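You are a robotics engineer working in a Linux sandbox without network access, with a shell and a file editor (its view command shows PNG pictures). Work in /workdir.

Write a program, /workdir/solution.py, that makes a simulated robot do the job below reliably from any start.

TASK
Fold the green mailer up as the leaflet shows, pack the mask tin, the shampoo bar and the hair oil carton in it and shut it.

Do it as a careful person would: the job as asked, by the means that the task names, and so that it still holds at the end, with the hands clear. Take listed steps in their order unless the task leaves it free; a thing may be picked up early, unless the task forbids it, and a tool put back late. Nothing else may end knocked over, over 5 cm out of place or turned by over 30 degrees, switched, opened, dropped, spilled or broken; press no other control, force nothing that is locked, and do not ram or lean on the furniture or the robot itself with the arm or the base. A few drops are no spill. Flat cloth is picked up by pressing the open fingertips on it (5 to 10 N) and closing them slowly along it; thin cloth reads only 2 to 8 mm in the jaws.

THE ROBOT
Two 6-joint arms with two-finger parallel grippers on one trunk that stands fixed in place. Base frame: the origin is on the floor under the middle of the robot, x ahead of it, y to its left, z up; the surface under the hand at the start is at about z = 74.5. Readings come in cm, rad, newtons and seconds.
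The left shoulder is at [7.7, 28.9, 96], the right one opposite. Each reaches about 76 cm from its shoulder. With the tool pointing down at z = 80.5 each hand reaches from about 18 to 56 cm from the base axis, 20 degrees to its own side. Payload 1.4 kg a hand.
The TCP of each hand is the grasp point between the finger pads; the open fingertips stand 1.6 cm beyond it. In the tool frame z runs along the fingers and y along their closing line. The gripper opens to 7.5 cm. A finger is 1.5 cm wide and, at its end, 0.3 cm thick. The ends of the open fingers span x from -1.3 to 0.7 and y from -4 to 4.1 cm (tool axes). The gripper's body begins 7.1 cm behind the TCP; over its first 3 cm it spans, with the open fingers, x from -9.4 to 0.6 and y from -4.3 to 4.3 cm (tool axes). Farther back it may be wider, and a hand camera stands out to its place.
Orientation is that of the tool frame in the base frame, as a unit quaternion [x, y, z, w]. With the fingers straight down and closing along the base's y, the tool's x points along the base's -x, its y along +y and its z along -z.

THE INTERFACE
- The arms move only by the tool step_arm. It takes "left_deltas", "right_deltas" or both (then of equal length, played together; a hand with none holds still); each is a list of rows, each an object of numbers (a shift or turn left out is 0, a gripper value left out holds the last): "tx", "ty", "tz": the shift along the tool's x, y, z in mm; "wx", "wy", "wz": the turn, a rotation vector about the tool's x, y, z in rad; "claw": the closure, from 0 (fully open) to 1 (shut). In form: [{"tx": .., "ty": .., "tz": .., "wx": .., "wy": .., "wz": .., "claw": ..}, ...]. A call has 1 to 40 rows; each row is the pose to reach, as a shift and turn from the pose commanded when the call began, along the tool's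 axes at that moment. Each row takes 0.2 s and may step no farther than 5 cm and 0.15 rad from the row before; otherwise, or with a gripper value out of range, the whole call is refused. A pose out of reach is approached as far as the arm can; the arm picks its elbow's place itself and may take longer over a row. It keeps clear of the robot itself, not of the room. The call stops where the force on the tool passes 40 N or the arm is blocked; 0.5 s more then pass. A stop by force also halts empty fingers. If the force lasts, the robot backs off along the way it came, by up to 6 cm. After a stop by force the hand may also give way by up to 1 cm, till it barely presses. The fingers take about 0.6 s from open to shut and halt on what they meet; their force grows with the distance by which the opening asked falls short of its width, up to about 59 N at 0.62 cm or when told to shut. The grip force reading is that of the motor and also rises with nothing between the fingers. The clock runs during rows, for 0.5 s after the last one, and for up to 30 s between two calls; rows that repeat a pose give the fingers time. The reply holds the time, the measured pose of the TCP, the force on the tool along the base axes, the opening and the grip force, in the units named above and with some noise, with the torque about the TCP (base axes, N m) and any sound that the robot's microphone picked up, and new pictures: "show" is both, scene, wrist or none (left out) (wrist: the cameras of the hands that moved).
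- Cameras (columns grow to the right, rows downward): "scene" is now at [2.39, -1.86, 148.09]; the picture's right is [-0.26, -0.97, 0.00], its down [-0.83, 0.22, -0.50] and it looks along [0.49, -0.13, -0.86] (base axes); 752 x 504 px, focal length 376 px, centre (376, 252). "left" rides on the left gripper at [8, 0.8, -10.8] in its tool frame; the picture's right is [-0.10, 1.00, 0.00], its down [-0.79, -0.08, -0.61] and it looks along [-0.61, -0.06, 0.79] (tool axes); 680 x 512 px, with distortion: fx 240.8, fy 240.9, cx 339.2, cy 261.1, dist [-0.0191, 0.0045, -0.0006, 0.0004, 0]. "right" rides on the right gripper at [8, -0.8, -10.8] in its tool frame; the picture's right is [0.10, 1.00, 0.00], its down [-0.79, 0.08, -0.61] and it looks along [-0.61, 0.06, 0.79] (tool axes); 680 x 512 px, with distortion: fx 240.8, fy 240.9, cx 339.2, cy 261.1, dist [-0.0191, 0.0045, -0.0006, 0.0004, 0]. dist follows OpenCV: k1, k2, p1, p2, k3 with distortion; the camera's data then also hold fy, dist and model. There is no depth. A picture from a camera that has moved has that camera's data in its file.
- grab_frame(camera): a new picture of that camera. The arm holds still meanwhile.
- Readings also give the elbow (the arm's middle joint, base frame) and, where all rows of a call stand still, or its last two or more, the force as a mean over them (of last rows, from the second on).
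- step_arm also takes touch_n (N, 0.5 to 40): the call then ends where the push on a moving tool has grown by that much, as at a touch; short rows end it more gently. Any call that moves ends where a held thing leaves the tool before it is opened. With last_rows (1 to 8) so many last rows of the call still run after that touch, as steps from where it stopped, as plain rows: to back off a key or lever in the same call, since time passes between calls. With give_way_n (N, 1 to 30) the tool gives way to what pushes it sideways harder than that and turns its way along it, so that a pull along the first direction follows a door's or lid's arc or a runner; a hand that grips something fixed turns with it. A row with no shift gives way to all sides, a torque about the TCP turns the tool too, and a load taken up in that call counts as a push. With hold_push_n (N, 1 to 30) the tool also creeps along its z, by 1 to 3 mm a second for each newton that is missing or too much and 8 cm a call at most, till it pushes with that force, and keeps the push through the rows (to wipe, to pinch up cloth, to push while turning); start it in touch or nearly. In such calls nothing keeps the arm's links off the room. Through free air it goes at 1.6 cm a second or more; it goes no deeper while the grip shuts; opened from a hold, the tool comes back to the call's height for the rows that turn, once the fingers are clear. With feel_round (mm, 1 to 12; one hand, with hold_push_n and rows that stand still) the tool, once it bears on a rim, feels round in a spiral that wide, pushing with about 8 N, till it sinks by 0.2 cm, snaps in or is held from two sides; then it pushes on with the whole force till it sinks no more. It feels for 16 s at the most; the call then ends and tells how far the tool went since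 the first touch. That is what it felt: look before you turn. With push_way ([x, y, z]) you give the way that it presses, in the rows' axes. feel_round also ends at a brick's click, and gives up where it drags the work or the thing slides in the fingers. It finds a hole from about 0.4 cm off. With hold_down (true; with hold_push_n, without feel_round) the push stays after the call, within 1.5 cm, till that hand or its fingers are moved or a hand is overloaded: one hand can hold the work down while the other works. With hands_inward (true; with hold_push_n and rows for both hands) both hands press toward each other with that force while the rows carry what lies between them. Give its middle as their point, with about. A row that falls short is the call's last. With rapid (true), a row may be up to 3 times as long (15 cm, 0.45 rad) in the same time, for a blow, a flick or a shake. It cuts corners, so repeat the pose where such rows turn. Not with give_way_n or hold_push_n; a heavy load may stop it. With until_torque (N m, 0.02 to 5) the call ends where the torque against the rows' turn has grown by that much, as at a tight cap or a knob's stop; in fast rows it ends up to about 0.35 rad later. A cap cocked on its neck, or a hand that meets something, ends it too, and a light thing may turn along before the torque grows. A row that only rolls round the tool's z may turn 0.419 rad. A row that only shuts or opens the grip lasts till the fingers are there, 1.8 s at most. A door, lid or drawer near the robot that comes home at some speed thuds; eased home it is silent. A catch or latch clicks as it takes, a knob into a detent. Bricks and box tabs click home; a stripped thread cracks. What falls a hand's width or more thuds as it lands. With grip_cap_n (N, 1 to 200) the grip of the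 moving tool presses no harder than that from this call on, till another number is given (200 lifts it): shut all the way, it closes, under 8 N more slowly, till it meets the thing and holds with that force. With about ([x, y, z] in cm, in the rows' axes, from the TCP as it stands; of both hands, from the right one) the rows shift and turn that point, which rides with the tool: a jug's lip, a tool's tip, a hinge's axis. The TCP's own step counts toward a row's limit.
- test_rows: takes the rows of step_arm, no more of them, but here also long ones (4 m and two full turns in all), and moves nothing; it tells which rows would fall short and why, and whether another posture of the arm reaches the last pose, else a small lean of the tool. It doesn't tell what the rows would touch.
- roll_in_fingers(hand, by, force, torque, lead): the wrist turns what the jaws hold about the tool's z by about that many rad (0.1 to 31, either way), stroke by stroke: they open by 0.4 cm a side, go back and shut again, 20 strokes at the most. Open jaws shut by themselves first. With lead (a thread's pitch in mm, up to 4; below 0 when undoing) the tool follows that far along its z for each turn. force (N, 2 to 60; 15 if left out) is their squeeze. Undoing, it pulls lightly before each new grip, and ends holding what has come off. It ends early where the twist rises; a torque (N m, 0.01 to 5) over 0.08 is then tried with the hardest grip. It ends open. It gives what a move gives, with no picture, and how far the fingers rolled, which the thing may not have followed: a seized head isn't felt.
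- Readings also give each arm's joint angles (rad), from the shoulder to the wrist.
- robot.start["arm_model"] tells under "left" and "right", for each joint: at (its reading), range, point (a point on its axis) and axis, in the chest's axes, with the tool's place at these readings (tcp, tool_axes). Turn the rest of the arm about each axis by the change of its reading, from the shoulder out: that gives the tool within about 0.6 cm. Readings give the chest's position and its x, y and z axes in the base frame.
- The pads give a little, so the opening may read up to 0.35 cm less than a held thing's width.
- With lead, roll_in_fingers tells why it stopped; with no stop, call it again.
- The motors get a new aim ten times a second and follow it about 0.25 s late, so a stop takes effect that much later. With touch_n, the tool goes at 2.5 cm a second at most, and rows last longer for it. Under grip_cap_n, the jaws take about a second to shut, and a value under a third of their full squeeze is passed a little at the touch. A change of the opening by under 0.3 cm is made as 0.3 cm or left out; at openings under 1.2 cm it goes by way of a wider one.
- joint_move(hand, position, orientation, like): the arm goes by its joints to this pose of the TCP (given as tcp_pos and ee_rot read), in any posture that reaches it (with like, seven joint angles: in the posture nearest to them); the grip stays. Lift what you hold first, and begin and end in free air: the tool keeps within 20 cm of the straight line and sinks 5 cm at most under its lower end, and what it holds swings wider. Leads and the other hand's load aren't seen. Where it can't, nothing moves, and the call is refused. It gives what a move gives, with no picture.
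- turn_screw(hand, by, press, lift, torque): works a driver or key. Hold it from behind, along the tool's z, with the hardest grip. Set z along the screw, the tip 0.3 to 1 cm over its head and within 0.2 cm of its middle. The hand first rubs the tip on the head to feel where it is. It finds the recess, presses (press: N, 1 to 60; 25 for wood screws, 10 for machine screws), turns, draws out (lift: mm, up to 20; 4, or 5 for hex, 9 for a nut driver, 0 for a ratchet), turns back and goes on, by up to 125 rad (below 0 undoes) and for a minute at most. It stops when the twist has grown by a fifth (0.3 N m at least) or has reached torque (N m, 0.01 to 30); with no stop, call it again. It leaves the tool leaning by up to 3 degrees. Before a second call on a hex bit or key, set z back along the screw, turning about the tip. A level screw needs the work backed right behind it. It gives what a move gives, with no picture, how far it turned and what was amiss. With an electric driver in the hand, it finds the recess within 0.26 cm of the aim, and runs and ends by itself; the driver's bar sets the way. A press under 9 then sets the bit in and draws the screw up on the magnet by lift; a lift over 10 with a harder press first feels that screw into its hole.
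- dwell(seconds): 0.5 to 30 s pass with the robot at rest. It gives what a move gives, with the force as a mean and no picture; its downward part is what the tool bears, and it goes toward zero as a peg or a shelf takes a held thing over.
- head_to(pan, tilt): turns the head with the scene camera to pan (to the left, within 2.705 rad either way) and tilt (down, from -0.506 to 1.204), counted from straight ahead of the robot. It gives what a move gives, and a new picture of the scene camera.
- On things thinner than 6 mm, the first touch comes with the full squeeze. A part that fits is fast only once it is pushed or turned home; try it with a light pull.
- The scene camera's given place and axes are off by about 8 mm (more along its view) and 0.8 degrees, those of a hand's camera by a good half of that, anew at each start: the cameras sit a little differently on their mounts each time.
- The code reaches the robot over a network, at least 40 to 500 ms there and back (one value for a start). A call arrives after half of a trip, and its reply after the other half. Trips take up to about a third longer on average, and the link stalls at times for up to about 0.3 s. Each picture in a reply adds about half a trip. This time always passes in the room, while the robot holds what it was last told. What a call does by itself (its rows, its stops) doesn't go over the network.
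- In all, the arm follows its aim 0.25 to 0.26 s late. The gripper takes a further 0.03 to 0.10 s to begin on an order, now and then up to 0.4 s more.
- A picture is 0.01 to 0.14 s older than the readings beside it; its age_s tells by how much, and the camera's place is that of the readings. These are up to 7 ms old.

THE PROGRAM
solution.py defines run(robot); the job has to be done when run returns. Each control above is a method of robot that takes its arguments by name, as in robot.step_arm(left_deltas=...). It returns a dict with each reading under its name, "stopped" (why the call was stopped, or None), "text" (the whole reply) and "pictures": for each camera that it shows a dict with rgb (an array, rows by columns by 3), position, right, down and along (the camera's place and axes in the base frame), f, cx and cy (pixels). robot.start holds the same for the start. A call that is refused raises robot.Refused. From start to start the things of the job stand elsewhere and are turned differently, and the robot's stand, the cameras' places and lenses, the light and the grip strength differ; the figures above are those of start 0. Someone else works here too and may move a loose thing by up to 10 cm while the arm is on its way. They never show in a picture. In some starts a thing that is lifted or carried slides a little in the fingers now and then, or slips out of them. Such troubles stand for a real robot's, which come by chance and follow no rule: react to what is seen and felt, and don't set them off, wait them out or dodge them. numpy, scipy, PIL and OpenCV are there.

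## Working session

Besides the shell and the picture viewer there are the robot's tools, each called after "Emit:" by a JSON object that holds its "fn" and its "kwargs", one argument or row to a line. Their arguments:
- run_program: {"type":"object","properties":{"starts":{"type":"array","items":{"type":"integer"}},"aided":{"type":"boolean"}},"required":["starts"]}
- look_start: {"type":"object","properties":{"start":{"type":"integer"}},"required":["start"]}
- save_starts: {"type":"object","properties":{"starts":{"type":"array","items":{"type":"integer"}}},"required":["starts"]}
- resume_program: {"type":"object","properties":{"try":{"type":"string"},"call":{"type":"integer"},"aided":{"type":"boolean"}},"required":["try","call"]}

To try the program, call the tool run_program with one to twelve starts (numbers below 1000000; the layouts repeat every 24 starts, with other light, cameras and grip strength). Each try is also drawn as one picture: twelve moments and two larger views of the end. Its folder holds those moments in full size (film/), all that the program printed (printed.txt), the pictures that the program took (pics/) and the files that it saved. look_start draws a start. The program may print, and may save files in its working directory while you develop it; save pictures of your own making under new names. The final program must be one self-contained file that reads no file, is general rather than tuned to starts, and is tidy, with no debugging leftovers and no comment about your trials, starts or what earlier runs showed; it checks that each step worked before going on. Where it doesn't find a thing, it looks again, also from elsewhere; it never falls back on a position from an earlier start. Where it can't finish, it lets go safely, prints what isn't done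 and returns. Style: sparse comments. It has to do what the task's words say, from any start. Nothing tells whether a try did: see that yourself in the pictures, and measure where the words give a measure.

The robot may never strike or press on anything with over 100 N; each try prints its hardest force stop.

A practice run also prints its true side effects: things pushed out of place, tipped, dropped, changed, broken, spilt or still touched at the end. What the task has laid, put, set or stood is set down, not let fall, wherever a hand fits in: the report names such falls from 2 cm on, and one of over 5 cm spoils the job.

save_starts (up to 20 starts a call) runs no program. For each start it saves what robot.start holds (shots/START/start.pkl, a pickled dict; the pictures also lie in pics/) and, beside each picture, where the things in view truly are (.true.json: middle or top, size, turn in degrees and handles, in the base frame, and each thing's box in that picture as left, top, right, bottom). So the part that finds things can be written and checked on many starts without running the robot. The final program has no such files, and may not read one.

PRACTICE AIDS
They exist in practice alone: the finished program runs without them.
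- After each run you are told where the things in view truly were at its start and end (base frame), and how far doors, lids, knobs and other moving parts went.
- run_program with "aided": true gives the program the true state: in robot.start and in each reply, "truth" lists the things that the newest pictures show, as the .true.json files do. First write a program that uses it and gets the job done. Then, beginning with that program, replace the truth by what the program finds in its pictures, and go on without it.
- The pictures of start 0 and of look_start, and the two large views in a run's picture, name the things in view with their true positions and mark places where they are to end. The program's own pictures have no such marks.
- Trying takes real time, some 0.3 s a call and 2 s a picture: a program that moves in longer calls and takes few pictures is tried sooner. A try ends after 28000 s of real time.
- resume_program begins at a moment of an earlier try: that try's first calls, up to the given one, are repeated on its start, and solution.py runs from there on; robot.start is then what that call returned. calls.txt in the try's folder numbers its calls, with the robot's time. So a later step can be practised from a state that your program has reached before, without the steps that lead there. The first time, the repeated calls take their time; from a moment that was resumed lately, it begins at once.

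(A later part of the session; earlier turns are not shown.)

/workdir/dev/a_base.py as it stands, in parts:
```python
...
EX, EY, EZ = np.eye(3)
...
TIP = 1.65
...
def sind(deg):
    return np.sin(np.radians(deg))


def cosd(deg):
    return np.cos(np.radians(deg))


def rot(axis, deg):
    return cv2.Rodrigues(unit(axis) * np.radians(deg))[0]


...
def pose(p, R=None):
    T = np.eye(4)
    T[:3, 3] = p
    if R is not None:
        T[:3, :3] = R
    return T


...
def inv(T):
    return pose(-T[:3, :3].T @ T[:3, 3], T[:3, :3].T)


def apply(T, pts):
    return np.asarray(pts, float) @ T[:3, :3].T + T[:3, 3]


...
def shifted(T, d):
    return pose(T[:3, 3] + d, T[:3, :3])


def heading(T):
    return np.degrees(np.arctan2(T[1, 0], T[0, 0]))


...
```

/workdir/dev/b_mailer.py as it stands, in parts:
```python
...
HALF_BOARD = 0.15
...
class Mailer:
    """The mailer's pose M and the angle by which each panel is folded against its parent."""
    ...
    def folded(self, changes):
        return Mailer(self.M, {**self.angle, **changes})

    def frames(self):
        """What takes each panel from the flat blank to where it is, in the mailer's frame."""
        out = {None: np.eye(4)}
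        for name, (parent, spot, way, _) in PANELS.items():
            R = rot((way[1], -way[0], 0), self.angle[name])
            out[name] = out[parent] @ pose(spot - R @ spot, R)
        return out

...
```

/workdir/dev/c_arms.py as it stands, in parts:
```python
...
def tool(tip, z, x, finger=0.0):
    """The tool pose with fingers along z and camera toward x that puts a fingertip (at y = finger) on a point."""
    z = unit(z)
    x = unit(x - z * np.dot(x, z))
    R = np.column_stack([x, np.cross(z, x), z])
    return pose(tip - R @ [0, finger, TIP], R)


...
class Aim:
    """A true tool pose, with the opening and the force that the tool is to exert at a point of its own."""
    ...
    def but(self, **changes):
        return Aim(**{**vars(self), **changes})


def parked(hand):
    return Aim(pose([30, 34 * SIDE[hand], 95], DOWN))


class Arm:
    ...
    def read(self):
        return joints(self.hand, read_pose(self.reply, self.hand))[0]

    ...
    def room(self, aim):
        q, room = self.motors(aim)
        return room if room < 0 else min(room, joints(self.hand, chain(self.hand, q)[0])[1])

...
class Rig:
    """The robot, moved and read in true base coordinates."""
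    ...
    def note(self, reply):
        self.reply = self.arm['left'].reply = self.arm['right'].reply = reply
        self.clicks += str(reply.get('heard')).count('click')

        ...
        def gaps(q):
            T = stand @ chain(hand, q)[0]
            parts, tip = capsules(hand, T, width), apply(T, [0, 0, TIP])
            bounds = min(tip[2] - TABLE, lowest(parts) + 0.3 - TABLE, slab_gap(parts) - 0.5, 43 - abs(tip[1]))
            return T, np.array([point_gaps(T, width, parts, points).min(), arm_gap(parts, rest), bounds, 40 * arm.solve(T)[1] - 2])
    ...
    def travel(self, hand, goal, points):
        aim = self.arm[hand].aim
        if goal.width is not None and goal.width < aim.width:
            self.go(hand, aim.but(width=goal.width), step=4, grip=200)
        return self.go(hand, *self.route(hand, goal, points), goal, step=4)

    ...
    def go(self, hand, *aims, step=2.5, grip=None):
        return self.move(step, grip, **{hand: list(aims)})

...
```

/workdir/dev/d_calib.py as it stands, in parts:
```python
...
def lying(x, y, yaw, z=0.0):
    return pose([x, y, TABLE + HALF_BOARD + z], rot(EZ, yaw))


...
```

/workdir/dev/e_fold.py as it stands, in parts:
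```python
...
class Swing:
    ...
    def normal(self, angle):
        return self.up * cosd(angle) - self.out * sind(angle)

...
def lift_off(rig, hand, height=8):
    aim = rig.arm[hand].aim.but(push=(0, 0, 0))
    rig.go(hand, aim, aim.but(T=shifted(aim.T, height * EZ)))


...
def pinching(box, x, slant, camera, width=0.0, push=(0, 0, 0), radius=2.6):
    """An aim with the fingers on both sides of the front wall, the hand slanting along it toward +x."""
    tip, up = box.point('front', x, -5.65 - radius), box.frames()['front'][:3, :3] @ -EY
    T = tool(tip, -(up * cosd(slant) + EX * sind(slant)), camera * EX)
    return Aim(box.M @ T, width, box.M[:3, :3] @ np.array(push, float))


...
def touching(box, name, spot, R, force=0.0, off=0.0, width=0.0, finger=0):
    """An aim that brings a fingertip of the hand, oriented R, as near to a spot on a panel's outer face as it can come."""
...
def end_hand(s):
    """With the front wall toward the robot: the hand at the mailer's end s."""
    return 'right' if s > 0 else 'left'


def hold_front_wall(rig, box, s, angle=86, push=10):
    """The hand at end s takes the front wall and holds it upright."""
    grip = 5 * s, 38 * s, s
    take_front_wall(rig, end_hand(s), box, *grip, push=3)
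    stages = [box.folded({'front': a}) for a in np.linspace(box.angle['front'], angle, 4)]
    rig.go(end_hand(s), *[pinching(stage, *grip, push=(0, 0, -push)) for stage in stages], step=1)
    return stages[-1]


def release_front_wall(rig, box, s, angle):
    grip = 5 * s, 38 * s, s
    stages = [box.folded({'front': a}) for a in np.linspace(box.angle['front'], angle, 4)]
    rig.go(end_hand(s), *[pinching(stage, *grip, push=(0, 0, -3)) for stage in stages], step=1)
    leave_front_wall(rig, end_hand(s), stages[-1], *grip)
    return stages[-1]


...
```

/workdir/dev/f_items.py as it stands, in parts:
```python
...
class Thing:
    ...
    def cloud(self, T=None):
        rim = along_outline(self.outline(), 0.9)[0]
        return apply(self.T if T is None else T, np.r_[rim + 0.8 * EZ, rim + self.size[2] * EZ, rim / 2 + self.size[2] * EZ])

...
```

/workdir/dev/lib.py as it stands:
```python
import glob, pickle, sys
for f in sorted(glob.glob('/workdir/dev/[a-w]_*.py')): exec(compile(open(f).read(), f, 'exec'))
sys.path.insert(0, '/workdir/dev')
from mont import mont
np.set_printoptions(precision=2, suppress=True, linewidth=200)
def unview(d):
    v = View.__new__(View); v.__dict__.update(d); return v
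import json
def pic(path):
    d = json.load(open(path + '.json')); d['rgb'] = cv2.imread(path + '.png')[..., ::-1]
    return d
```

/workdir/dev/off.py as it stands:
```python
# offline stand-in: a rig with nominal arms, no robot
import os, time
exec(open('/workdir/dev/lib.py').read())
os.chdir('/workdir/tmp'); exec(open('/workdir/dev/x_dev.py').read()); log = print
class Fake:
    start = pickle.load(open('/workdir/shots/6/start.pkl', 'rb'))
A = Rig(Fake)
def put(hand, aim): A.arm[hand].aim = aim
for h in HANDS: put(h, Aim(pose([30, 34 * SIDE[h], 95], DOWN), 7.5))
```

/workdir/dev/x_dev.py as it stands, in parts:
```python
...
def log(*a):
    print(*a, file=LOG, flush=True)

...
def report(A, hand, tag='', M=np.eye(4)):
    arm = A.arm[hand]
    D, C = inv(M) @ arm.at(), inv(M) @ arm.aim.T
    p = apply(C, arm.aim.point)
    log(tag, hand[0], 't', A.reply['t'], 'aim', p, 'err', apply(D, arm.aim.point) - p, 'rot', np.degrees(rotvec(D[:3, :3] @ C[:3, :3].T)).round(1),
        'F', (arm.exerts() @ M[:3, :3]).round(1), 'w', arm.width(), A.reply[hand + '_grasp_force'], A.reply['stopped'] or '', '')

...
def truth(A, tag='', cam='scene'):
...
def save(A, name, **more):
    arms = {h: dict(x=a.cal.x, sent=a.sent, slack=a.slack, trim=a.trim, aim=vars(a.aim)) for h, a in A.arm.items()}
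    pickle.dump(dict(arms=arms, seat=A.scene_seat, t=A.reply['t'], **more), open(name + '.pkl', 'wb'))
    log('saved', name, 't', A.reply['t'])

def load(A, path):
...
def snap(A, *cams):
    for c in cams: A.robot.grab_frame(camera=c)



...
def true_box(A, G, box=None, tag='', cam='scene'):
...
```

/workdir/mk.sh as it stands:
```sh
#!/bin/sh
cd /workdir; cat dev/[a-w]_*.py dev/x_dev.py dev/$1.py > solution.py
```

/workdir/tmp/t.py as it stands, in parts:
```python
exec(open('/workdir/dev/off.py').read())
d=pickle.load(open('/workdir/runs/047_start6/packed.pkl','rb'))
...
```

```bash
cd /workdir; ./lg | sed 's/L[IO]W=[0-9]* //g; s/R[IO]W=[0-9]* //g; s/[LR]WT=[0-9]* *//g; s/[LR][BF]E=90 //g'; tail -1 $(ls -d runs/*/|tail -1)calls.txt
```

```text
     (45.1, -0.9, 74.7, -94.0, 1) BW=89 FW=89 lid=-1
wing 29 r t 788.4 aim [12.58  4.21 11.99] err [-0.15 -0.15 -0.17] rot [-0.2  0.5  0.4] F [-1.  -1.3 -0.2] w 0.61 0.1  
    over (45.1, -0.9, 74.9, -94.0, 2) BW=91 FW=91 RLW=13 lid=4
wing 71 r t 790.3 aim [10.42  2.01 12.04] err [0.11 0.4  0.27] rot [ 0.7  0.1 -0. ] F [-4.  -0.4 -0.3] w 5.81 0.1  
    over (45.0, -0.9, 74.9, -94.0, 3) BW=91 FW=91 RLW=45 lid=8
wing 114 r t 792.5 aim [ 7.48  2.16 12.04] err [1.4  1.89 0.45] rot [ 2.4 -0.3 -2.9] F [-6.5 -3.2 -1.2] w 4.86 0.1  
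    over (45.1, -0.8, 74.9, -94.0, 3) BW=91 FW=91 RLW=28 TF=-1 lid=8
wing 157 r t 794.6 aim [ 6.27  1.85 12.05] err [1.14 1.45 0.34] rot [ 2.4 -0.4 -1.8] F [-5.1 -1.1 -0.7] w 1.48 0.1  
    over (44.9, -0.8, 74.9, -95.0, 2) BW=91 FW=91 RLW=26 TF=-1 lid=8
    held (44.8, -0.8, 74.9, -94.0, 2) BW=91 FW=91 RLW=26 TF=-1 lid=8
    after (44.2, -1.2, 74.8, -97.0, 1) BW=91 FW=90 RLW=27 lid=3
     (44.2, -1.2, 74.8, -97.0, 1) BW=91 FW=90 RLW=27 lid=3
     (44.1, -1.0, 74.6, -97.0, 0) BW=91 FW=89 TF=-1 lid=1
     (44.0, -1.0, 74.7, -97.0, 1) BW=91 FW=89 RLW=26 lid=1
wing 28 l t 854.3 aim [-12.58   3.78  11.9 ] err [ 0.2  -0.15 -0.39] rot [-0.1  0.5 -0.1] F [-0.5 -3.5  0.9] w 0.57 0.0  
    over (44.0, -1.0, 74.9, -97.0, 3) BW=91 FW=91 LLW=17 RLW=26 lid=6
wing 71 l t 856.4 aim [-10.42   1.58  11.85] err [ 0.22 -0.13 -0.03] rot [-0.6 -0.8  0.2] F [ 1.3 -2.3 -0.2] w 5.81 0.1  
    over (43.9, -0.9, 74.9, -96.0, 3) BW=91 FW=91 LLW=67 RLW=26 lid=6
wing 114 l t 858.5 aim [-7.48  1.72 11.85] err [ 0.2  -0.02 -0.  ] rot [ 0.  -0.4  0. ] F [ 0.5 -0.5 -0. ] w 4.83 0.1  
    over (43.9, -0.9, 74.7, -96.0, 0) BW=90 FW=88 LLW=115 TF=-1 lid=-1
STOP 861.3 stopped in row 5 (left hand): the held thing left the tool; the commanded pose is now the measured one
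wing 157 l t 863.4 aim [-6.29  3.26 11.89] err [-0.82  0.65  0.26] rot [ 1.5 -0.   0.9] F [ 3.2 -0.4 -0.8] w 1.52 2.7  
    over (43.7, -0.8, 74.8, -96.0, 1) BW=91 FW=90 LLW=147 TF=-1 lid=3
    held FW=90 LLW=147 lid=3
    after (43.7, -0.9, 74.7, -96.0, 0) FW=89 LLW=87 
     (43.7, -0.9, 74.7, -96.0, 0) FW=89 LLW=87 
     (43.7, -0.9, 74.6, -96.0, 0) BW=91 FW=89 RLW=26 TF=-1
saved wings t 892.8
367 892.8 s step_arm
```

```bash
cd /workdir; cat > dev/g_lid.py <<'EOF'


# ---------------------------------------------------------------- the lid

def wing_finger(box, s, a, force=0.0, off=0.0):
    """The leading finger on a wing, while the other one passes behind the lid, which gives way to the push."""
    z = -(EY * cosd(66) + s * EX * sind(66))
    R = box.frames()['lid'][:3, :3] @ tool(np.zeros(3), z, -s * np.cross(EZ, z))[:3, :3]
    radius, width = np.interp(a, [90, 150], [4.2, 3.4]), np.interp(a, [95, 110, 140, 160], [6.2, 5.4, 2.6, 1.2])
    give = np.interp(a, [0, 20, 50, 100], [0, 13, 13, 0]) * (force > 0)
    stage = box.folded({('wing', s): a, 'lid': box.angle['lid'] + give})
    return touching(stage, ('wing', s), ((8.7 + radius) * s, 17.6), R, force, off, width, np.sign(R[:, 1] @ box.normal('lid')))


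def fold_wing(rig, box, s, top=160):
    hand, name = end_hand(s), ('wing', s)
    start = box.angle[name]
    rig.travel(hand, wing_finger(box, s, start, off=1.5), box.cloud())
    for part in np.split(np.linspace(start, top, 16), 4):
        rig.go(hand, *[wing_finger(box, s, a, np.interp(a, [0, 20, 100, 140], [1, 3, 3, 0])) for a in part], step=1)
        report(rig, hand, 'wing %.0f' % part[-1], box.M); truth(rig, 'over')
    rig.note(rig.robot.dwell(seconds=6))
    truth(rig, 'held', hand)
    rig.go(hand, *[wing_finger(box, s, a) for a in np.linspace(top, 75, 6)], wing_finger(box, s, 75, off=1.5), step=1.2)
    return box.folded({name: 90})
EOF
./mk.sh e1; ./dry
cat > lg <<'EOF'
#!/bin/sh
d=$(ls -d /workdir/runs/*/ | tail -1)
if [ "$1" = l ]; then sed 's/L[IO]W=[0-9]* //g; s/R[IO]W=[0-9]* //g; s/[LR]WT=[0-9]* *//g; s/[LR][BF]E=[0-9]* //g' ${d}log.txt; else cat ${d}log.txt; fi
tail -1 ${d}calls.txt
EOF
```

```text
dry ok 81.6
```

Emit:
{"fn": "resume_program", "kwargs": {
  "try": "047_start6",
  "call": 312,
  "aided": true
}}

```text
start 6: the program ran to its end; ended at 893 s after 51 calls; force stops 0; side effects: none; picture: runs/051_start6/film.png
truly, at the start (base frame, cm): green mailer middle [44.0, -8.5, 74.6], turned -1.0 degrees; mask tin middle [52.8, -29.9, 75.7], turned -41.0 degrees; green mailer inside top [44.0, -8.1, 74.8], turned -1.0 degrees; shampoo bar middle [34.7, 27.6, 75.5], turned -108.0 degrees; hair oil carton middle [59.1, 24.8, 75.6], turned -104.0 degrees; green mailer left lid wing middle [33.1, 9.1, 74.6], turned to 0.0 degrees (shut 90.0, open 0.0); green mailer left back ear middle [32.0, 0.3, 74.6], turned to 0.0 degrees (shut 90.0, open 0.0); green mailer tuck flap middle [44.2, 17.2, 74.6], turned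 to -0.0 degrees (shut 90.0, open 0.0); green mailer lid middle [44.1, 9.0, 74.6], turned to -0.0 degrees (shut 90.0, open 0.0); green mailer left front ear middle [31.9, -17.0, 74.6], turned to -0.0 degrees (shut 90.0, open 0.0); green mailer left outer wall middle [31.0, -8.4, 74.6], turned to -0.0 degrees (shut 90.0, open 0.0); green mailer left wall top middle [27.5, -8.3, 74.6], turned to 0.0 degrees (shut 90.0, open 0.0); green mailer left inner wall middle [24.0, -8.3, 74.6], turned to 0.0 degrees (shut 90.0, open 0.0); green mailer back wall middle [44.0, 0.3, 74.6], turned to -0.0 degrees (shut 90.0, open 0.0); green mailer front wall middle [43.9, -17.3, 74.6], turned to 0.0 degrees (shut 90.0, open 0.0); green mailer right lid wing middle [55.1, 8.9, 74.6], turned to 0.0 degrees (shut 90.0, open 0.0)
truly, at the end (base frame, cm): green mailer middle [44.1, -0.9, 74.6], turned -93.0 degrees; mask tin middle [44.2, 4.0, 76.0], turned -64.0 degrees; green mailer inside top [44.5, -0.9, 74.8], turned -93.0 degrees; shampoo bar middle [44.7, -5.9, 75.8], turned -89.0 degrees; hair oil carton middle [44.4, -0.8, 75.9], turned -94.0 degrees; green mailer left wall top middle [44.7, 8.6, 81.0], turned to 86.6 degrees (shut 90.0, open 0.0); green mailer left lid wing middle [47.8, 7.5, 86.5], turned to 94.3 degrees (shut 90.0, open 0.0); green mailer right wall top middle [43.6, -10.4, 81.0], turned to 88.9 degrees (shut 90.0, open 0.0); green mailer left outer wall middle [44.7, 9.0, 77.8], turned to 89.6 degrees (shut 90.0, open 0.0); green mailer right lid wing middle [46.9, -9.4, 86.5], turned to 97.1 degrees (shut 90.0, open 0.0); green mailer right front ear middle [40.4, -10.2, 77.7], turned to 89.5 degrees (shut 90.0, open 0.0); green mailer left inner wall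 middle [44.7, 8.3, 77.9], turned to 92.7 degrees (shut 90.0, open 0.0); green mailer right outer wall middle [43.6, -10.7, 77.8], turned to 89.6 degrees (shut 90.0, open 0.0); green mailer right inner wall middle [43.6, -10.0, 77.9], turned to 90.4 degrees (shut 90.0, open 0.0); green mailer right back ear middle [46.7, -10.5, 77.6], turned to 89.5 degrees (shut 90.0, open 0.0); green mailer front wall middle [38.5, -0.5, 77.8], turned to 89.2 degrees (shut 90.0, open 0.0)
truly, parts that move: green mailer left lid wing turns from 90 (shut) to 0 (open) degrees: 0 at the start, -0.1 to 158.5 on the way, 94.3 at the end; green mailer left back ear turns from 90 (shut) to 0 (open) degrees: 0 at the start, 0 to 89.5 on the way, 89.5 at the end; green mailer tuck flap turns from 90 (shut) to 0 (open) degrees: -0 at the start, -0 to 0.5 on the way, 0.4 at the end; green mailer lid turns from 90 (shut) to 0 (open) degrees: -0 at the start, -2.1 to 8.3 on the way, -0.1 at the end; green mailer left front ear turns from 90 (shut) to 0 (open) degrees: -0 at the start, -0 to 89.5 on the way, 89.5 at the end; green mailer left outer wall turns from 90 (shut) to 0 (open) degrees: -0 at the start, -0 to 89.6 on the way, 89.6 at the end; green mailer left wall top turns from 90 (shut) to 0 (open) degrees: 0 at the start, 0 to 86.7 on the way, 86.6 at the end; green mailer left inner wall turns from 90 (shut) to 0 (open) degrees: 0 at the start, 0 to 92.7 on the way, 92.7 at the end
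```

```bash
cd /workdir; ./lg l
```

```text
     (45.1, -0.9, 74.7, -94.0, 1) BW=89 FW=89 lid=-1
wing 32 r t 791.1 aim [12.47  2.75 11.46] err [-0.26 -0.11  0.08] rot [-0.5  0.5  0.2] F [-0.5 -2.6 -0.6] w 6.23 0.1  
    over (45.0, -0.9, 74.8, -94.0, 2) BW=91 FW=90 RLW=29 lid=8
wing 75 r t 793.3 aim [10.2   1.29 11.57] err [-0.3  -0.1   0.11] rot [-0.2  0.3  0.5] F [-1.7 -0.4 -0.2] w 6.23 0.1  
    over (45.0, -0.9, 74.8, -94.0, 1) BW=91 FW=90 RLW=77 lid=3
wing 117 r t 795.6 aim [ 7.29  2.27 12.04] err [ 0.04  0.1  -0.11] rot [ 0.2 -0.1  0.1] F [-2.   1.3  0. ] w 4.67 0.5  
    over (45.0, -0.9, 74.7, -94.0, 0) BW=90 FW=89 RLW=118 lid=-2
wing 160 r t 798.9 aim [ 6.09  2.34 12.03] err [ 0.46  0.82 -0.11] rot [ 1.3 -0.4 -0.8] F [-1.8 -0.9 -0.1] w 1.06 1.8  
    over (45.0, -0.9, 74.7, -94.0, 1) BW=91 FW=89 RLW=164 lid=3
    held FW=89 RLW=164 lid=3
     (45.0, -0.9, 74.7, -94.0, 0) BW=91 FW=89 RLW=97 
     (44.8, -0.8, 74.6, -94.0, 0) BW=91 FW=89 
     (44.6, -0.8, 74.7, -94.0, 1) FW=89 RLW=97 
wing 32 l t 852.3 aim [-12.48   2.43  11.35] err [0.35 0.06 0.01] rot [-0.7 -0.3 -0. ] F [-0.4 -3.1 -0.8] w 6.19 0.1  
    over (44.5, -0.7, 74.8, -94.0, 2) BW=91 FW=91 LLW=32 RLW=97 
wing 75 l t 854.3 aim [-10.2    0.96  11.42] err [ 0.33 -0.24  0.04] rot [-1.  -0.8 -0.3] F [ 1.5 -0.6 -0.6] w 6.19 0.1  
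    over (44.5, -0.7, 74.8, -94.0, 1) FW=90 LLW=78 lid=3
wing 117 l t 856.2 aim [-7.3   1.93 11.92] err [ 0.02 -0.05 -0.13] rot [-0.1 -0.3 -0. ] F [ 1.2  0.3 -0.1] w 4.75 0.6  
    over (44.5, -0.7, 74.6, -94.0, 0) FW=89 LLW=115 lid=-1
STOP 859.0 stopped in row 6 (left hand): the held thing left the tool; the commanded pose is now the measured one
wing 160 l t 861.0 aim [-6.07  3.51 11.93] err [-0.76  0.7   0.09] rot [0.9 0.1 1.3] F [ 2.3 -1.6 -0.7] w 1.14 2.6  
    over (44.3, -0.7, 74.8, -93.0, 1) FW=90 LLW=158 lid=3
    held (44.3, -0.8, 74.8, -93.0, 1) FW=90 LLW=158 lid=3
     (44.3, -0.8, 74.7, -93.0, 0) FW=89 LLW=94 
     (44.1, -0.9, 74.6, -93.0, 0) BW=91 FW=89 RLW=97 
saved wings t 893.4
363 893.4 s step_arm
```

```bash
cd /workdir
cat >> dev/g_lid.py <<'EOF'


def on_tuck(box, width=0.0, back=0.0, slant=50):
    z = -(EY * cosd(slant) + EX * sind(slant))
    return Aim(box.M @ box.frames()['tuck'] @ tool(np.array([3.5, 26.3, 0]) - back * z, z, np.cross(EZ, z)), width)
EOF
cat > tmp/w1.py <<'EOF'
exec(open('/workdir/dev/off.py').read())
d = pickle.load(open('/workdir/runs/051_start6/wings.pkl','rb'))
box = Mailer(d['M'], d['angle'])
print(box.M[:3,3], heading(box.M))
for hold in ((-5,-38,-1),(-5,-50,-1),(-6,-55,-1), (-6,-55,1)):
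    h=pinching(box, *hold)
    put('left', h)
    print(hold, gaps(A,'left',h,box,('front',)))
    for lid,t in ((0,0),(-8,30),(-15,60),(-20,90),(-20,110),(-20,125),(-10,70),(0,62)):
        st=box.folded({'lid':lid,'tuck':t})
        aim=on_tuck(st)
        print('  ',lid,t, gaps(A,'right',aim,st,('tuck',)), '|| holder', gaps(A,'left',h,st,('front',)).split('|')[1])
EOF
python3 tmp/w1.py
```

```text
[43.96  0.5  74.65] -90.81916093900574
(-5, -38, -1) room 0.95 slab 19.1 low 2.4 arm 32.1 | top-=0.4 inner-=0.4 front ear-=0.9
   0 0 room 0.51 slab 25.1 low 20.4 arm 10.2 | lid=2.1 wing+=5.8 back=9.9 || holder  top-=0.4 inner-=0.4 front ear-=0.9
   -8 30 room 0.89 slab 26.8 low 20.0 arm 10.1 | lid=2.1 wing+=4.6 back=8.9 || holder  top-=0.4 inner-=0.4 front ear-=0.9
   -15 60 room 0.85 slab 22.1 low 18.9 arm 9.4 | lid=2.1 wing+=2.8 outer+=8.1 || holder  top-=0.4 inner-=0.4 front ear-=0.9
   -20 90 room 0.52 slab 13.0 low 15.7 arm 6.9 | wing+=0.8 lid=2.1 outer+=6.6 || holder  top-=0.4 inner-=0.4 front ear-=0.9
   -20 110 room -0.06 slab 8.8 low 12.0 arm 4.6 | wing+=-0.1 lid=1.9 top+=5.8 || holder  top-=0.4 inner-=0.4 front ear-=0.9
   -20 125 room -0.40 slab 9.5 low 6.4 arm 4.4 | wing+=-0.9 front=1.6 lid=1.7 || holder  top-=0.4 inner-=0.4 front ear-=0.9
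   -10 70 room 0.69 slab 15.6 low 18.0 arm 8.4 | wing+=2.1 lid=2.1 top+=7.3 || holder  top-=0.4 inner-=0.4 tuck=0.6
   0 62 room 0.60 slab 13.6 low 17.8 arm 7.9 | lid=2.1 wing+=2.7 outer+=7.2 || holder  tuck=-0.4 top-=0.4 inner-=0.4
(-5, -50, -1) room 0.74 slab 18.7 low 2.3 arm 34.2 | top-=-0.7 inner-=-0.7 front ear-=-0.3
   0 0 room 0.51 slab 25.1 low 20.4 arm 12.8 | lid=2.1 wing+=5.8 back=9.9 || holder  top-=-0.7 inner-=-0.7 front ear-=-0.3
   -8 30 room 0.89 slab 26.8 low 20.0 arm 12.7 | lid=2.1 wing+=4.6 back=8.9 || holder  top-=-0.7 inner-=-0.7 front ear-=-0.3
   -15 60 room 0.85 slab 22.1 low 18.9 arm 12.0 | lid=2.1 wing+=2.8 outer+=8.1 || holder  top-=-0.7 inner-=-0.7 front ear-=-0.3
   -20 90 room 0.52 slab 13.0 low 15.7 arm 8.6 | wing+=0.8 lid=2.1 outer+=6.6 || holder  top-=-0.7 inner-=-0.7 front ear-=-0.3
   -20 110 room -0.06 slab 8.8 low 12.0 arm 6.8 | wing+=-0.1 lid=1.9 top+=5.8 || holder  top-=-0.7 inner-=-0.7 front ear-=-0.3
   -20 125 room -0.40 slab 9.5 low 6.4 arm 6.7 | wing+=-0.9 front=1.6 lid=1.7 || holder  top-=-0.7 inner-=-0.7 front ear-=-0.3
   -10 70 room 0.69 slab 15.6 low 18.0 arm 10.5 | wing+=2.1 lid=2.1 top+=7.3 || holder  top-=-0.7 inner-=-0.7 front ear-=-0.3
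   0 62 room 0.60 slab 13.6 low 17.8 arm 10.0 | lid=2.1 wing+=2.7 outer+=7.2 || holder  top-=-0.7 inner-=-0.7 front ear-=-0.3
(-6, -55, -1) room 0.64 slab 18.2 low 1.1 arm 36.0 | top-=-1.0 outer-=-1.0 inner-=-0.9
   0 0 room 0.51 slab 25.1 low 20.4 arm 14.4 | lid=2.1 wing+=5.8 back=9.9 || holder  top-=-1.0 outer-=-1.0 inner-=-0.9
   -8 30 room 0.89 slab 26.8 low 20.0 arm 14.4 | lid=2.1 wing+=4.6 back=8.9 || holder  top-=-1.0 outer-=-1.0 inner-=-0.9
   -15 60 room 0.85 slab 22.1 low 18.9 arm 13.7 | lid=2.1 wing+=2.8 outer+=8.1 || holder  top-=-1.0 outer-=-1.0 inner-=-0.9
   -20 90 room 0.52 slab 13.0 low 15.7 arm 10.3 | wing+=0.8 lid=2.1 outer+=6.6 || holder  top-=-1.0 outer-=-1.0 inner-=-0.9
   -20 110 room -0.06 slab 8.8 low 12.0 arm 8.7 | wing+=-0.1 lid=1.9 top+=5.8 || holder  top-=-1.0 outer-=-1.0 inner-=-0.9
   -20 125 room -0.40 slab 9.5 low 6.4 arm 8.6 | wing+=-0.9 front=1.6 lid=1.7 || holder  top-=-1.0 outer-=-1.0 inner-=-0.9
   -10 70 room 0.69 slab 15.6 low 18.0 arm 12.0 | wing+=2.1 lid=2.1 top+=7.3 || holder  top-=-1.0 outer-=-1.0 inner-=-0.9
   0 62 room 0.60 slab 13.6 low 17.8 arm 11.6 | lid=2.1 wing+=2.7 outer+=7.2 || holder  top-=-1.0 outer-=-1.0 inner-=-0.9
(-6, -55, 1) room 0.20 slab 17.2 low -1.0 arm 38.5 | outer-=-0.9 inner-=-0.5 front ear-=-0.4
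   0 0 room 0.51 slab 25.1 low 20.4 arm 17.3 | lid=2.1 wing+=5.8 back=9.9 || holder  outer-=-0.9 inner-=-0.5 front ear-=-0.4
   -8 30 room 0.89 slab 26.8 low 20.0 arm 17.2 | lid=2.1 wing+=4.6 back=8.9 || holder  outer-=-0.9 inner-=-0.5 front ear-=-0.4
   -15 60 room 0.85 slab 22.1 low 18.9 arm 15.1 | lid=2.1 wing+=2.8 outer+=8.1 || holder  outer-=-0.9 inner-=-0.5 front ear-=-0.4
   -20 90 room 0.52 slab 13.0 low 15.7 arm 12.5 | wing+=0.8 lid=2.1 outer+=6.6 || holder  outer-=-0.9 inner-=-0.5 front ear-=-0.4
   -20 110 room -0.06 slab 8.8 low 12.0 arm 12.1 | wing+=-0.1 lid=1.9 top+=5.8 || holder  outer-=-0.9 inner-=-0.5 front ear-=-0.4
   -20 125 room -0.40 slab 9.5 low 6.4 arm 11.4 | wing+=-0.9 front=1.6 lid=1.7 || holder  outer-=-0.9 inner-=-0.5 front ear-=-0.4
   -10 70 room 0.69 slab 15.6 low 18.0 arm 13.3 | wing+=2.1 lid=2.1 top+=7.3 || holder  outer-=-0.9 inner-=-0.5 front ear-=-0.4
   0 62 room 0.60 slab 13.6 low 17.8 arm 13.2 | lid=2.1 wing+=2.7 outer+=7.2 || holder  outer-=-0.9 inner-=-0.5 front ear-=-0.4
```

```bash
cd /workdir; python3 - <<'EOF'
p='dev/e_fold.py'; s=open(p).read()
s=s.replace("grip = 5 * s, 38 * s, s","grip = 4 * s, 40 * s, s")
open(p,'w').write(s)
EOF
cat >> dev/g_lid.py <<'EOF'


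def fold_tuck(rig, box, top=104):
    """Pinches the tuck flap and rolls it forward about its crease, the lid leaning back to make room."""
    def grip(a, width=0.0, back=0.0):
        return on_tuck(box.folded({'tuck': a, 'lid': box.angle['lid'] - np.interp(a, [30, 100], [6, 20]) * min(a / 30, 1)}), width, back)
    start = box.angle['tuck']
    rig.travel('right', grip(start, 3.5, 6.5), box.cloud())
    rig.go('right', grip(start, 3.5), grip(start), step=1.2)
    report(rig, 'right', 'pinched', box.M); truth(rig, 'pinched')
    for part in np.split(np.linspace(start, top, 12), 3):
        rig.go('right', *map(grip, part), step=1.2)
        report(rig, 'right', 'tuck %.0f' % part[-1], box.M); truth(rig, 'over')
    rig.note(rig.robot.dwell(seconds=6))
    rig.go('right', *map(grip, np.linspace(top, 68, 5)), on_tuck(box.folded({'tuck': 68, 'lid': -6})), step=1.2)
    report(rig, 'right', 'back', box.M); truth(rig, 'back')
    rig.go('right', on_tuck(box.folded({'tuck': 64, 'lid': -4}), 3.5), on_tuck(box.folded({'tuck': 64, 'lid': -4}), 3.5, 7), step=1.2)
    return box.folded({'tuck': 62})
EOF
cat > dev/e1.py <<'EOF'


def run(robot):
    A = Rig(robot)
    d = load(A, '051_start6/wings'); G = d['G']
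    box = Mailer(d['M'], d['angle'])
    box = hold_front_wall(A, box, -1, 88, 10)
    box = true_box(A, G, box)
    box = fold_tuck(A, box)
    box = true_box(A, G, box)
    A.travel('right', parked('right'), box.cloud())
    box = release_front_wall(A, box, -1, 88)
    box = true_box(A, G, box)
    A.travel('left', parked('left'), box.cloud())
    box = true_box(A, G, box)
    save(A, 'tuck', G=G, M=box.M, angle=box.angle)
EOF
./mk.sh e1; ./dry
```

```text
dry ok 44.7
```

Emit:
{"fn": "resume_program", "kwargs": {
  "try": "051_start6",
  "call": 363,
  "aided": true
}}

```text
start 6: the program ran to its end; ended at 959 s after 27 calls; force stops 0; side effects: none; picture: runs/052_start6/film.png
truly, at the start (base frame, cm): green mailer middle [44.0, -8.5, 74.6], turned -1.0 degrees; mask tin middle [52.8, -29.9, 75.7], turned -41.0 degrees; green mailer inside top [44.0, -8.1, 74.8], turned -1.0 degrees; shampoo bar middle [34.7, 27.6, 75.5], turned -108.0 degrees; hair oil carton middle [59.1, 24.8, 75.6], turned -104.0 degrees; green mailer left lid wing middle [33.1, 9.1, 74.6], turned to 0.0 degrees (shut 90.0, open 0.0); green mailer left back ear middle [32.0, 0.3, 74.6], turned to 0.0 degrees (shut 90.0, open 0.0); green mailer tuck flap middle [44.2, 17.2, 74.6], turned to -0.0 degrees (shut 90.0, open 0.0); green mailer lid middle [44.1, 9.0, 74.6], turned to -0.0 degrees (shut 90.0, open 0.0); green mailer left front ear middle [31.9, -17.0, 74.6], turned to -0.0 degrees (shut 90.0, open 0.0); green mailer left outer wall middle [31.0, -8.4, 74.6], turned to -0.0 degrees (shut 90.0, open 0.0); green mailer left wall top middle [27.5, -8.3, 74.6], turned to 0.0 degrees (shut 90.0, open 0.0); green mailer left inner wall middle [24.0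, -8.3, 74.6], turned to 0.0 degrees (shut 90.0, open 0.0); green mailer back wall middle [44.0, 0.3, 74.6], turned to -0.0 degrees (shut 90.0, open 0.0); green mailer front wall middle [43.9, -17.3, 74.6], turned to 0.0 degrees (shut 90.0, open 0.0); green mailer right lid wing middle [55.1, 8.9, 74.6], turned to 0.0 degrees (shut 90.0, open 0.0)
truly, at the end (base frame, cm): green mailer middle [43.4, -0.6, 74.6], turned -93.0 degrees; mask tin middle [43.5, 4.2, 76.0], turned -63.0 degrees; green mailer inside top [43.8, -0.6, 74.8], turned -93.0 degrees; shampoo bar middle [44.0, -5.6, 75.8], turned -88.0 degrees; hair oil carton middle [43.7, -0.6, 75.9], turned -94.0 degrees; green mailer left wall top middle [43.9, 8.9, 81.0], turned to 86.6 degrees (shut 90.0, open 0.0); green mailer left lid wing middle [47.3, 7.7, 86.5], turned to 94.2 degrees (shut 90.0, open 0.0); green mailer right wall top middle [42.9, -10.1, 81.0], turned to 88.9 degrees (shut 90.0, open 0.0); green mailer left outer wall middle [43.9, 9.2, 77.8], turned to 89.6 degrees (shut 90.0, open 0.0); green mailer left inner wall middle [43.8, 8.5, 77.9], turned to 92.7 degrees (shut 90.0, open 0.0); green mailer right lid wing middle [46.5, -9.2, 86.5], turned to 97.0 degrees (shut 90.0, open 0.0); green mailer right outer wall middle [42.9, -10.5, 77.8], turned to 89.6 degrees (shut 90.0, open 0.0); green mailer left back ear middle [47.0, 8.7, 77.7], turned to 89.5 degrees (shut 90.0, open 0.0); green mailer right inner wall middle [43.0, -9.8, 77.9], turned to 90.5 degrees (shut 90.0, open 0.0); green mailer tuck flap middle [47.0, -0.8, 93.5], turned to 56.8 degrees (shut 90.0, open 0.0); green mailer front wall middle [37.7, -0.3, 77.8], turned to 89.1 degrees (shut 90.0, open 0.0)
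truly, parts that move: green mailer left lid wing turns from 90 (shut) to 0 (open) degrees: 0 at the start, -0.1 to 158.5 on the way, 94.2 at the end; green mailer left back ear turns from 90 (shut) to 0 (open) degrees: 0 at the start, 0 to 89.5 on the way, 89.5 at the end; green mailer tuck flap turns from 90 (shut) to 0 (open) degrees: -0 at the start, -0.6 to 97.5 on the way, 56.8 at the end; green mailer lid turns from 90 (shut) to 0 (open) degrees: -0 at the start, -8.7 to 8.4 on the way, -0.1 at the end; green mailer left front ear turns from 90 (shut) to 0 (open) degrees: -0 at the start, -0 to -0 on the way, -0 at the end; green mailer left outer wall turns from 90 (shut) to 0 (open) degrees: -0 at the start, -0 to 89.6 on the way, 89.6 at the end; green mailer left wall top turns from 90 (shut) to 0 (open) degrees: 0 at the start, 0 to 86.7 on the way, 86.6 at the end; green mailer left inner wall turns from 90 (shut) to 0 (open) degrees: 0 at the start, 0 to 92.7 on the way, 92.7 at the end
```

```bash
cd /workdir; ./lg l
```

```text
     (43.7, -0.8, 74.7, -93.0, 1) BW=91 FW=89 LLW=94 RLW=97 
pinched r t 918.1 aim [ 3.5   5.46 20.65] err [-0.1  -0.11 -0.5 ] rot [ 0.1 -1.4  0. ] F [ 0.7 -0.4  2.4] w 0.23 53.6  
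    pinched (43.7, -0.8, 74.7, -93.0, 0) BW=91 FW=89 LLW=94 RLW=97 TF=-1 lid=1
tuck 29 r t 920.6 aim [ 3.5   5.23 20.32] err [ 0.01 -1.19 -0.34] rot [-2.5 -1.2 -0.4] F [-0.8  1.7  0.7] w 0.23 53.1  
    over (43.7, -0.8, 74.6, -93.0, 0) BW=90 FW=89 LLW=94 RLW=97 TF=16 lid=3
tuck 66 r t 923.3 aim [ 3.5   5.27 19.  ] err [-0.03 -0.24 -0.04] rot [-0.3 -0.9 -0.7] F [ 0.5 -1.2  1.5] w 0.23 53.1  
    over BW=88 FW=89 LLW=94 RLW=97 TF=60 lid=-4
tuck 104 r t 926.1 aim [ 3.5   5.85 16.95] err [ 0.05 -0.16  0.34] rot [ 0.9 -0.3 -0.6] F [-1.9  2.2 -0.7] w 0.23 53.4  
    over BW=86 FW=88 LLW=94 RLW=97 TF=98 lid=-9
back r t 936.2 aim [ 3.5   3.59 18.77] err [-0.09 -0.12 -0.07] rot [ 0.3 -0.8 -0.2] F [ 0.7 -1.4  0.9] w 0.23 53.1  
    back (43.7, -0.8, 74.7, -93.0, 0) BW=89 FW=89 LLW=94 RLW=97 TF=64
     (43.7, -0.8, 74.6, -93.0, 0) BW=89 FW=88 LLW=94 RLW=97 TF=62
     (43.4, -0.6, 74.6, -93.0, 0) BW=89 FW=89 LLW=94 RLW=97 TF=57
     (43.4, -0.6, 74.6, -93.0, 0) FW=89 LLW=94 RLW=97 TF=57
saved tuck t 958.6
390 958.9 s grab_frame
```

```bash
cd /workdir
cat >> dev/g_lid.py <<'EOF'


def astride_lid(box, lid, tuck, lean, spare=0.0, push=(0, 0, 0), width=None):
    """The front fingertip on the tuck flap and the rear one on the lid or `spare` off it; with a width, only the rear one."""
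    stage = box.folded({'lid': lid, 'tuck': tuck})
    R = rot(EX, lean) @ rot(EY, 22) @ np.column_stack([EX, -EY, -EZ])
    front, normal = stage.point('tuck', 1.5, 26.7, -HALF_BOARD), stage.normal('lid')
    rear = stage.point('lid', 1.5, 19.1, -HALF_BOARD)
    if width is None:
        width = np.clip((front - rear) @ normal / (R[:, 1] @ normal) + spare, 0, 7.5)
        tip, point = front, (0, width / 2, TIP)
    else:
        tip, point = rear, (0, -width / 2, TIP)
    return Aim(box.M @ pose(tip - R @ point, R), width, box.M[:3, :3] @ np.array(push, float), point)
EOF
cat > tmp/w1.py <<'EOF'
exec(open('/workdir/dev/off.py').read())
d = pickle.load(open('/workdir/runs/052_start6/tuck.pkl','rb'))
box = Mailer(d['M'], d['angle'])
for st in ((0,57,0,1.5),(5,75,0,1.5),(30,85,0,1),(50,95,12,0.3),(57,115,24,0),(68,115,30,0),(70,106,10,0,(0,0,0),4.6),(72,104,-5,0,(0,0,0),6),(90,90,-5,0,(0,0,0),6)):
    aim=astride_lid(box,*st)
    b=box.folded({'lid':st[0],'tuck':st[1]})
    T=inv(box.M)@aim.T
    print(st[:3],'w %.1f'%aim.width, apply(T,[0,aim.width/2,TIP]), apply(T,[0,-aim.width/2,TIP]), 'tip', b.point('tuck',0,28.7)[1:], gaps(A,'right',aim,b))
EOF
python3 tmp/w1.py
```

```text
(0, 57, 0) w 4.8 [ 1.5   2.82 19.49] [ 1.5   7.57 19.49] tip [ 1.07 20.47] room -0.11 slab 18.9 low 19.4 arm 23.1 | tuck=0.2 lid=1.7 wing+=7.2
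(5, 75, 0) w 5.3 [ 1.5   1.23 18.08] [ 1.5   6.52 18.08] tip [-0.76 18.31] room 0.05 slab 21.3 low 17.9 arm 22.5 | tuck=0.3 lid=1.6 wing+=6.6
(30, 85, 0) w 5.5 [ 1.5  -3.13 14.44] [ 1.5   2.37 14.44] tip [-4.89 13.48] room 0.51 slab 23.5 low 14.3 arm 22.0 | tuck=0.3 lid=0.7 wing+=5.7
(50, 95, 12) w 5.3 [ 1.5  -4.89 10.46] [ 1.5   0.25 11.56] tip [-5.94  8.75] room 0.97 slab 19.6 low 10.3 arm 22.5 | lid=0.3 tuck=0.3 front=2.9
(57, 115, 24) w 4.3 [ 1.5  -4.08  8.66] [ 1.5  -0.13 10.42] tip [-4.24  6.66] room 1.12 slab 18.0 low 8.5 arm 22.8 | lid=0.2 tuck=0.3 front=2.1
(68, 115, 30) w 4.6 [ 1.5  -4.35  6.75] [ 1.5  -0.37  9.04] tip [-4.12  4.75] room 0.99 slab 15.6 low 6.6 arm 22.9 | tuck=0.3 lid=0.3 front=0.9
(70, 106, 10) w 4.6 [ 1.5  -5.41  8.19] [ 1.5  -0.88  8.99] tip [-4.97  4.41] room 1.02 slab 19.0 low 8.0 arm 23.1 | lid=0.2 tuck=0.7 front=1.4
(72, 104, -5) w 6.0 [ 1.5  -6.95  9.28] [ 1.5  -0.97  8.75] tip [-5.1   4.06] room 0.68 slab 19.5 low 8.6 arm 22.7 | lid=0.1 front=2.1 tuck=2.3
(90, 90, -5) w 6.0 [ 1.5  -7.38  7.08] [ 1.5  -1.4   6.56] tip [-5.28  0.66] room 0.76 slab 19.0 low 6.4 arm 23.3 | lid=0.2 front=1.7 tuck=2.2
```

```bash
cd /workdir; cat > tmp/w1.py <<'EOF'
exec(open('/workdir/dev/off.py').read())
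src=open('/workdir/dev/g_lid.py').read()
src=src[src.index('def astride_lid'):]
d = pickle.load(open('/workdir/runs/052_start6/tuck.pkl','rb'))
for cam in (1,-1):
  for sl in (10,22,35,45):
    exec(src.replace('rot(EY, 22) @ np.column_stack([EX, -EY, -EZ])', f'rot(EY, {sl}) @ np.column_stack([{cam}*EX, -{cam}*EY, -EZ])').replace('(0, width / 2, TIP)',f'(0, {cam}*width / 2, TIP)').replace('(0, -width / 2, TIP)',f'(0, -{cam}*width / 2, TIP)').replace('(R[:, 1] @ normal)',f'({cam}*R[:, 1] @ normal)'))
    out=[]
    for xc,yc in ((39,0),(42,0),(45,0),(45,4)):
        box = Mailer(lying(xc,yc,-90), d['angle'])
        for l0 in (0,12):
            r=[A.arm['right'].room(a.but(T=shifted(a.T,up*EZ))) for st,up in (((0,57,l0,1.5),2.5),((57,115,24,0),0),((68,115,30,0),0),((90,90,-5,0,(0,0,0),6),0)) for a in [astride_lid(box,*st)]]
            out.append('%.2f/%.2f'%(r[0],min(r[1:])))
    print(cam,sl,*out)
EOF
python3 tmp/w1.py
```

```text
1 10 -0.22/0.64 0.19/0.64 -0.38/0.56 -0.00/0.56 -0.60/0.48 -0.21/0.48 -0.80/0.26 -0.42/0.26
1 22 0.11/0.83 0.47/0.83 -0.12/0.79 0.28/0.79 -0.34/0.71 0.07/0.71 -0.51/0.61 -0.11/0.61
1 35 0.42/0.66 0.71/0.66 0.19/0.76 0.58/0.76 -0.05/0.86 0.35/0.86 -0.18/0.95 0.20/0.95
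1 45 0.61/0.56 0.88/0.56 0.43/0.67 0.81/0.67 0.18/0.78 0.57/0.78 0.07/0.85 0.44/0.85
-1 10 -0.02/-0.17 -0.04/-0.17 -0.02/-0.11 -0.01/-0.11 -0.22/-0.07 0.02/-0.07 -0.32/-0.14 -0.05/-0.14
-1 22 0.03/-0.08 0.02/-0.08 0.06/-0.04 0.05/-0.04 0.08/-0.00 0.08/-0.00 -0.03/-0.09 -0.00/-0.09
-1 35 0.06/-0.06 0.06/-0.06 0.08/-0.02 0.09/-0.02 0.11/0.02 0.11/0.02 0.02/-0.09 0.03/-0.09
-1 45 0.06/-0.07 0.07/-0.07 0.08/-0.02 0.10/-0.02 0.11/0.02 0.12/0.02 0.00/-0.11 0.02/-0.11
```

```bash
cd /workdir; sed -i 's/R = rot(EX, lean) @ rot(EY, 22)/R = rot(EX, lean) @ rot(EY, 30)/' dev/g_lid.py; cat >> dev/g_lid.py <<'EOF'


def close_lid(rig, box):
    """Draws the lid down by its tuck flap, bends that in between the fingers, and presses the lid home."""
    hand, lid, tuck = 'right', box.angle['lid'], box.angle['tuck']
    first = astride_lid(box, lid, tuck, 12, 1.8)
    rig.travel(hand, first.but(T=shifted(first.T, 2 * EZ)), box.cloud())
    for stage in ((lid, tuck, 12, 1.8, (0, 0, -1)), (lid + 5, 75, 12, 1.5, (0, 1, -5)), (30, 85, 12, 1, (0, 1.5, -4)), (45, 92, 14, 0.4, (0, 1.5, -3)),
                  (52, 105, 20, 0, (0, 0, -3)), (56, 116, 24, 0, (0, 0, -3)), (68, 116, 30, 0, (0, 0, -3)),
                  (70, 0, 10, 0, (0, 0, -4), 4.8), (73, 0, -5, 0, (0, 0, -4), 6.2), (90, 0, -5, 0, (0, 0, -5), 6.2), (90, 0, -5, 0, (0, 0, -12), 6.2)):
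        rig.go(hand, astride_lid(box, *stage), step=0.8)
        report(rig, hand, stage[:2], box.M); truth(rig, ''); snap(rig, hand)
    rig.note(rig.robot.dwell(seconds=6))
    lift_off(rig, hand, 10)
    return box.folded({'lid': 90, 'tuck': 90})
EOF
cat > dev/e1.py <<'EOF'


def run(robot):
    A = Rig(robot)
    d = load(A, '052_start6/tuck'); G = d['G']
    box = Mailer(d['M'], d['angle'])
    box = close_lid(A, box)
    box = true_box(A, G, box)
    A.travel('right', parked('right'), box.cloud())
    A.robot.dwell(seconds=20)
    box = true_box(A, G, box)
EOF
./mk.sh e1; ./dry
```

```text
dry ok 28.000000000000007
```

Emit:
{"fn": "resume_program", "kwargs": {
  "try": "052_start6",
  "call": 390,
  "aided": true
}}

```text
start 6: the program ran to its end; ended at 1030 s after 40 calls; force stops 0; side effects: none; picture: runs/053_start6/film.png
truly, at the start (base frame, cm): green mailer middle [44.0, -8.5, 74.6], turned -1.0 degrees; mask tin middle [52.8, -29.9, 75.7], turned -41.0 degrees; green mailer inside top [44.0, -8.1, 74.8], turned -1.0 degrees; shampoo bar middle [34.7, 27.6, 75.5], turned -108.0 degrees; hair oil carton middle [59.1, 24.8, 75.6], turned -104.0 degrees; green mailer left lid wing middle [33.1, 9.1, 74.6], turned to 0.0 degrees (shut 90.0, open 0.0); green mailer left back ear middle [32.0, 0.3, 74.6], turned to 0.0 degrees (shut 90.0, open 0.0); green mailer tuck flap middle [44.2, 17.2, 74.6], turned to -0.0 degrees (shut 90.0, open 0.0); green mailer lid middle [44.1, 9.0, 74.6], turned to -0.0 degrees (shut 90.0, open 0.0); green mailer left front ear middle [31.9, -17.0, 74.6], turned to -0.0 degrees (shut 90.0, open 0.0); green mailer left outer wall middle [31.0, -8.4, 74.6], turned to -0.0 degrees (shut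 90.0, open 0.0); green mailer left wall top middle [27.5, -8.3, 74.6], turned to 0.0 degrees (shut 90.0, open 0.0); green mailer left inner wall middle [24.0, -8.3, 74.6], turned to 0.0 degrees (shut 90.0, open 0.0); green mailer back wall middle [44.0, 0.3, 74.6], turned to -0.0 degrees (shut 90.0, open 0.0); green mailer front wall middle [43.9, -17.3, 74.6], turned to 0.0 degrees (shut 90.0, open 0.0); green mailer right lid wing middle [55.1, 8.9, 74.6], turned to 0.0 degrees (shut 90.0, open 0.0)
truly, at the end (base frame, cm): green mailer middle [44.9, -0.7, 74.6], turned -90.0 degrees; mask tin middle [44.6, 4.1, 76.0], turned -60.0 degrees; green mailer inside top [45.3, -0.7, 74.8], turned -90.0 degrees; shampoo bar middle [45.8, -5.8, 75.8], turned -84.0 degrees; hair oil carton middle [45.1, -0.7, 75.9], turned -91.0 degrees; green mailer left wall top middle [44.8, 8.8, 81.0], turned to 86.6 degrees (shut 90.0, open 0.0); green mailer left lid wing middle [44.5, 7.8, 82.2], turned to 94.1 degrees (shut 90.0, open 0.0); green mailer left outer wall middle [44.8, 9.1, 77.8], turned to 89.6 degrees (shut 90.0, open 0.0); green mailer right wall top middle [45.0, -10.3, 81.0], turned to 88.8 degrees (shut 90.0, open 0.0); green mailer right lid wing middle [44.6, -9.2, 82.2], turned to 97.0 degrees (shut 90.0, open 0.0); green mailer left inner wall middle [44.8, 8.4, 77.9], turned to 92.7 degrees (shut 90.0, open 0.0); green mailer right outer wall middle [45.0, -10.6, 77.8], turned to 89.6 degrees (shut 90.0, open 0.0); green mailer right inner wall middle [45.0, -9.9, 77.9], turned to 90.5 degrees (shut 90.0, open 0.0); green mailer tuck flap middle [38.6, -0.8, 86.6], turned to 45.6 degrees (shut 90.0, open 0.0); green mailer lid middle [45.9, -0.7, 84.1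], turned to 54.2 degrees (shut 90.0, open 0.0); green mailer front wall middle [39.3, -0.8, 77.8], turned to 90.9 degrees (shut 90.0, open 0.0)
truly, parts that move: green mailer left lid wing turns from 90 (shut) to 0 (open) degrees: 0 at the start, 0 to 94.3 on the way, 94.1 at the end; green mailer left back ear turns from 90 (shut) to 0 (open) degrees: 0 at the start, 0 to 89.5 on the way, 89.5 at the end; green mailer tuck flap turns from 90 (shut) to 0 (open) degrees: -0 at the start, -0.6 to 97.5 on the way, 45.6 at the end; green mailer lid turns from 90 (shut) to 0 (open) degrees: -0 at the start, -8.7 to 87.1 on the way, 54.2 at the end; green mailer left front ear turns from 90 (shut) to 0 (open) degrees: -0 at the start, -0 to 89.5 on the way, 89.5 at the end; green mailer left outer wall turns from 90 (shut) to 0 (open) degrees: -0 at the start, -0 to 89.6 on the way, 89.6 at the end; green mailer left wall top turns from 90 (shut) to 0 (open) degrees: 0 at the start, 0 to 86.6 on the way, 86.6 at the end; green mailer left inner wall turns from 90 (shut) to 0 (open) degrees: 0 at the start, 0 to 92.7 on the way, 92.7 at the end
```

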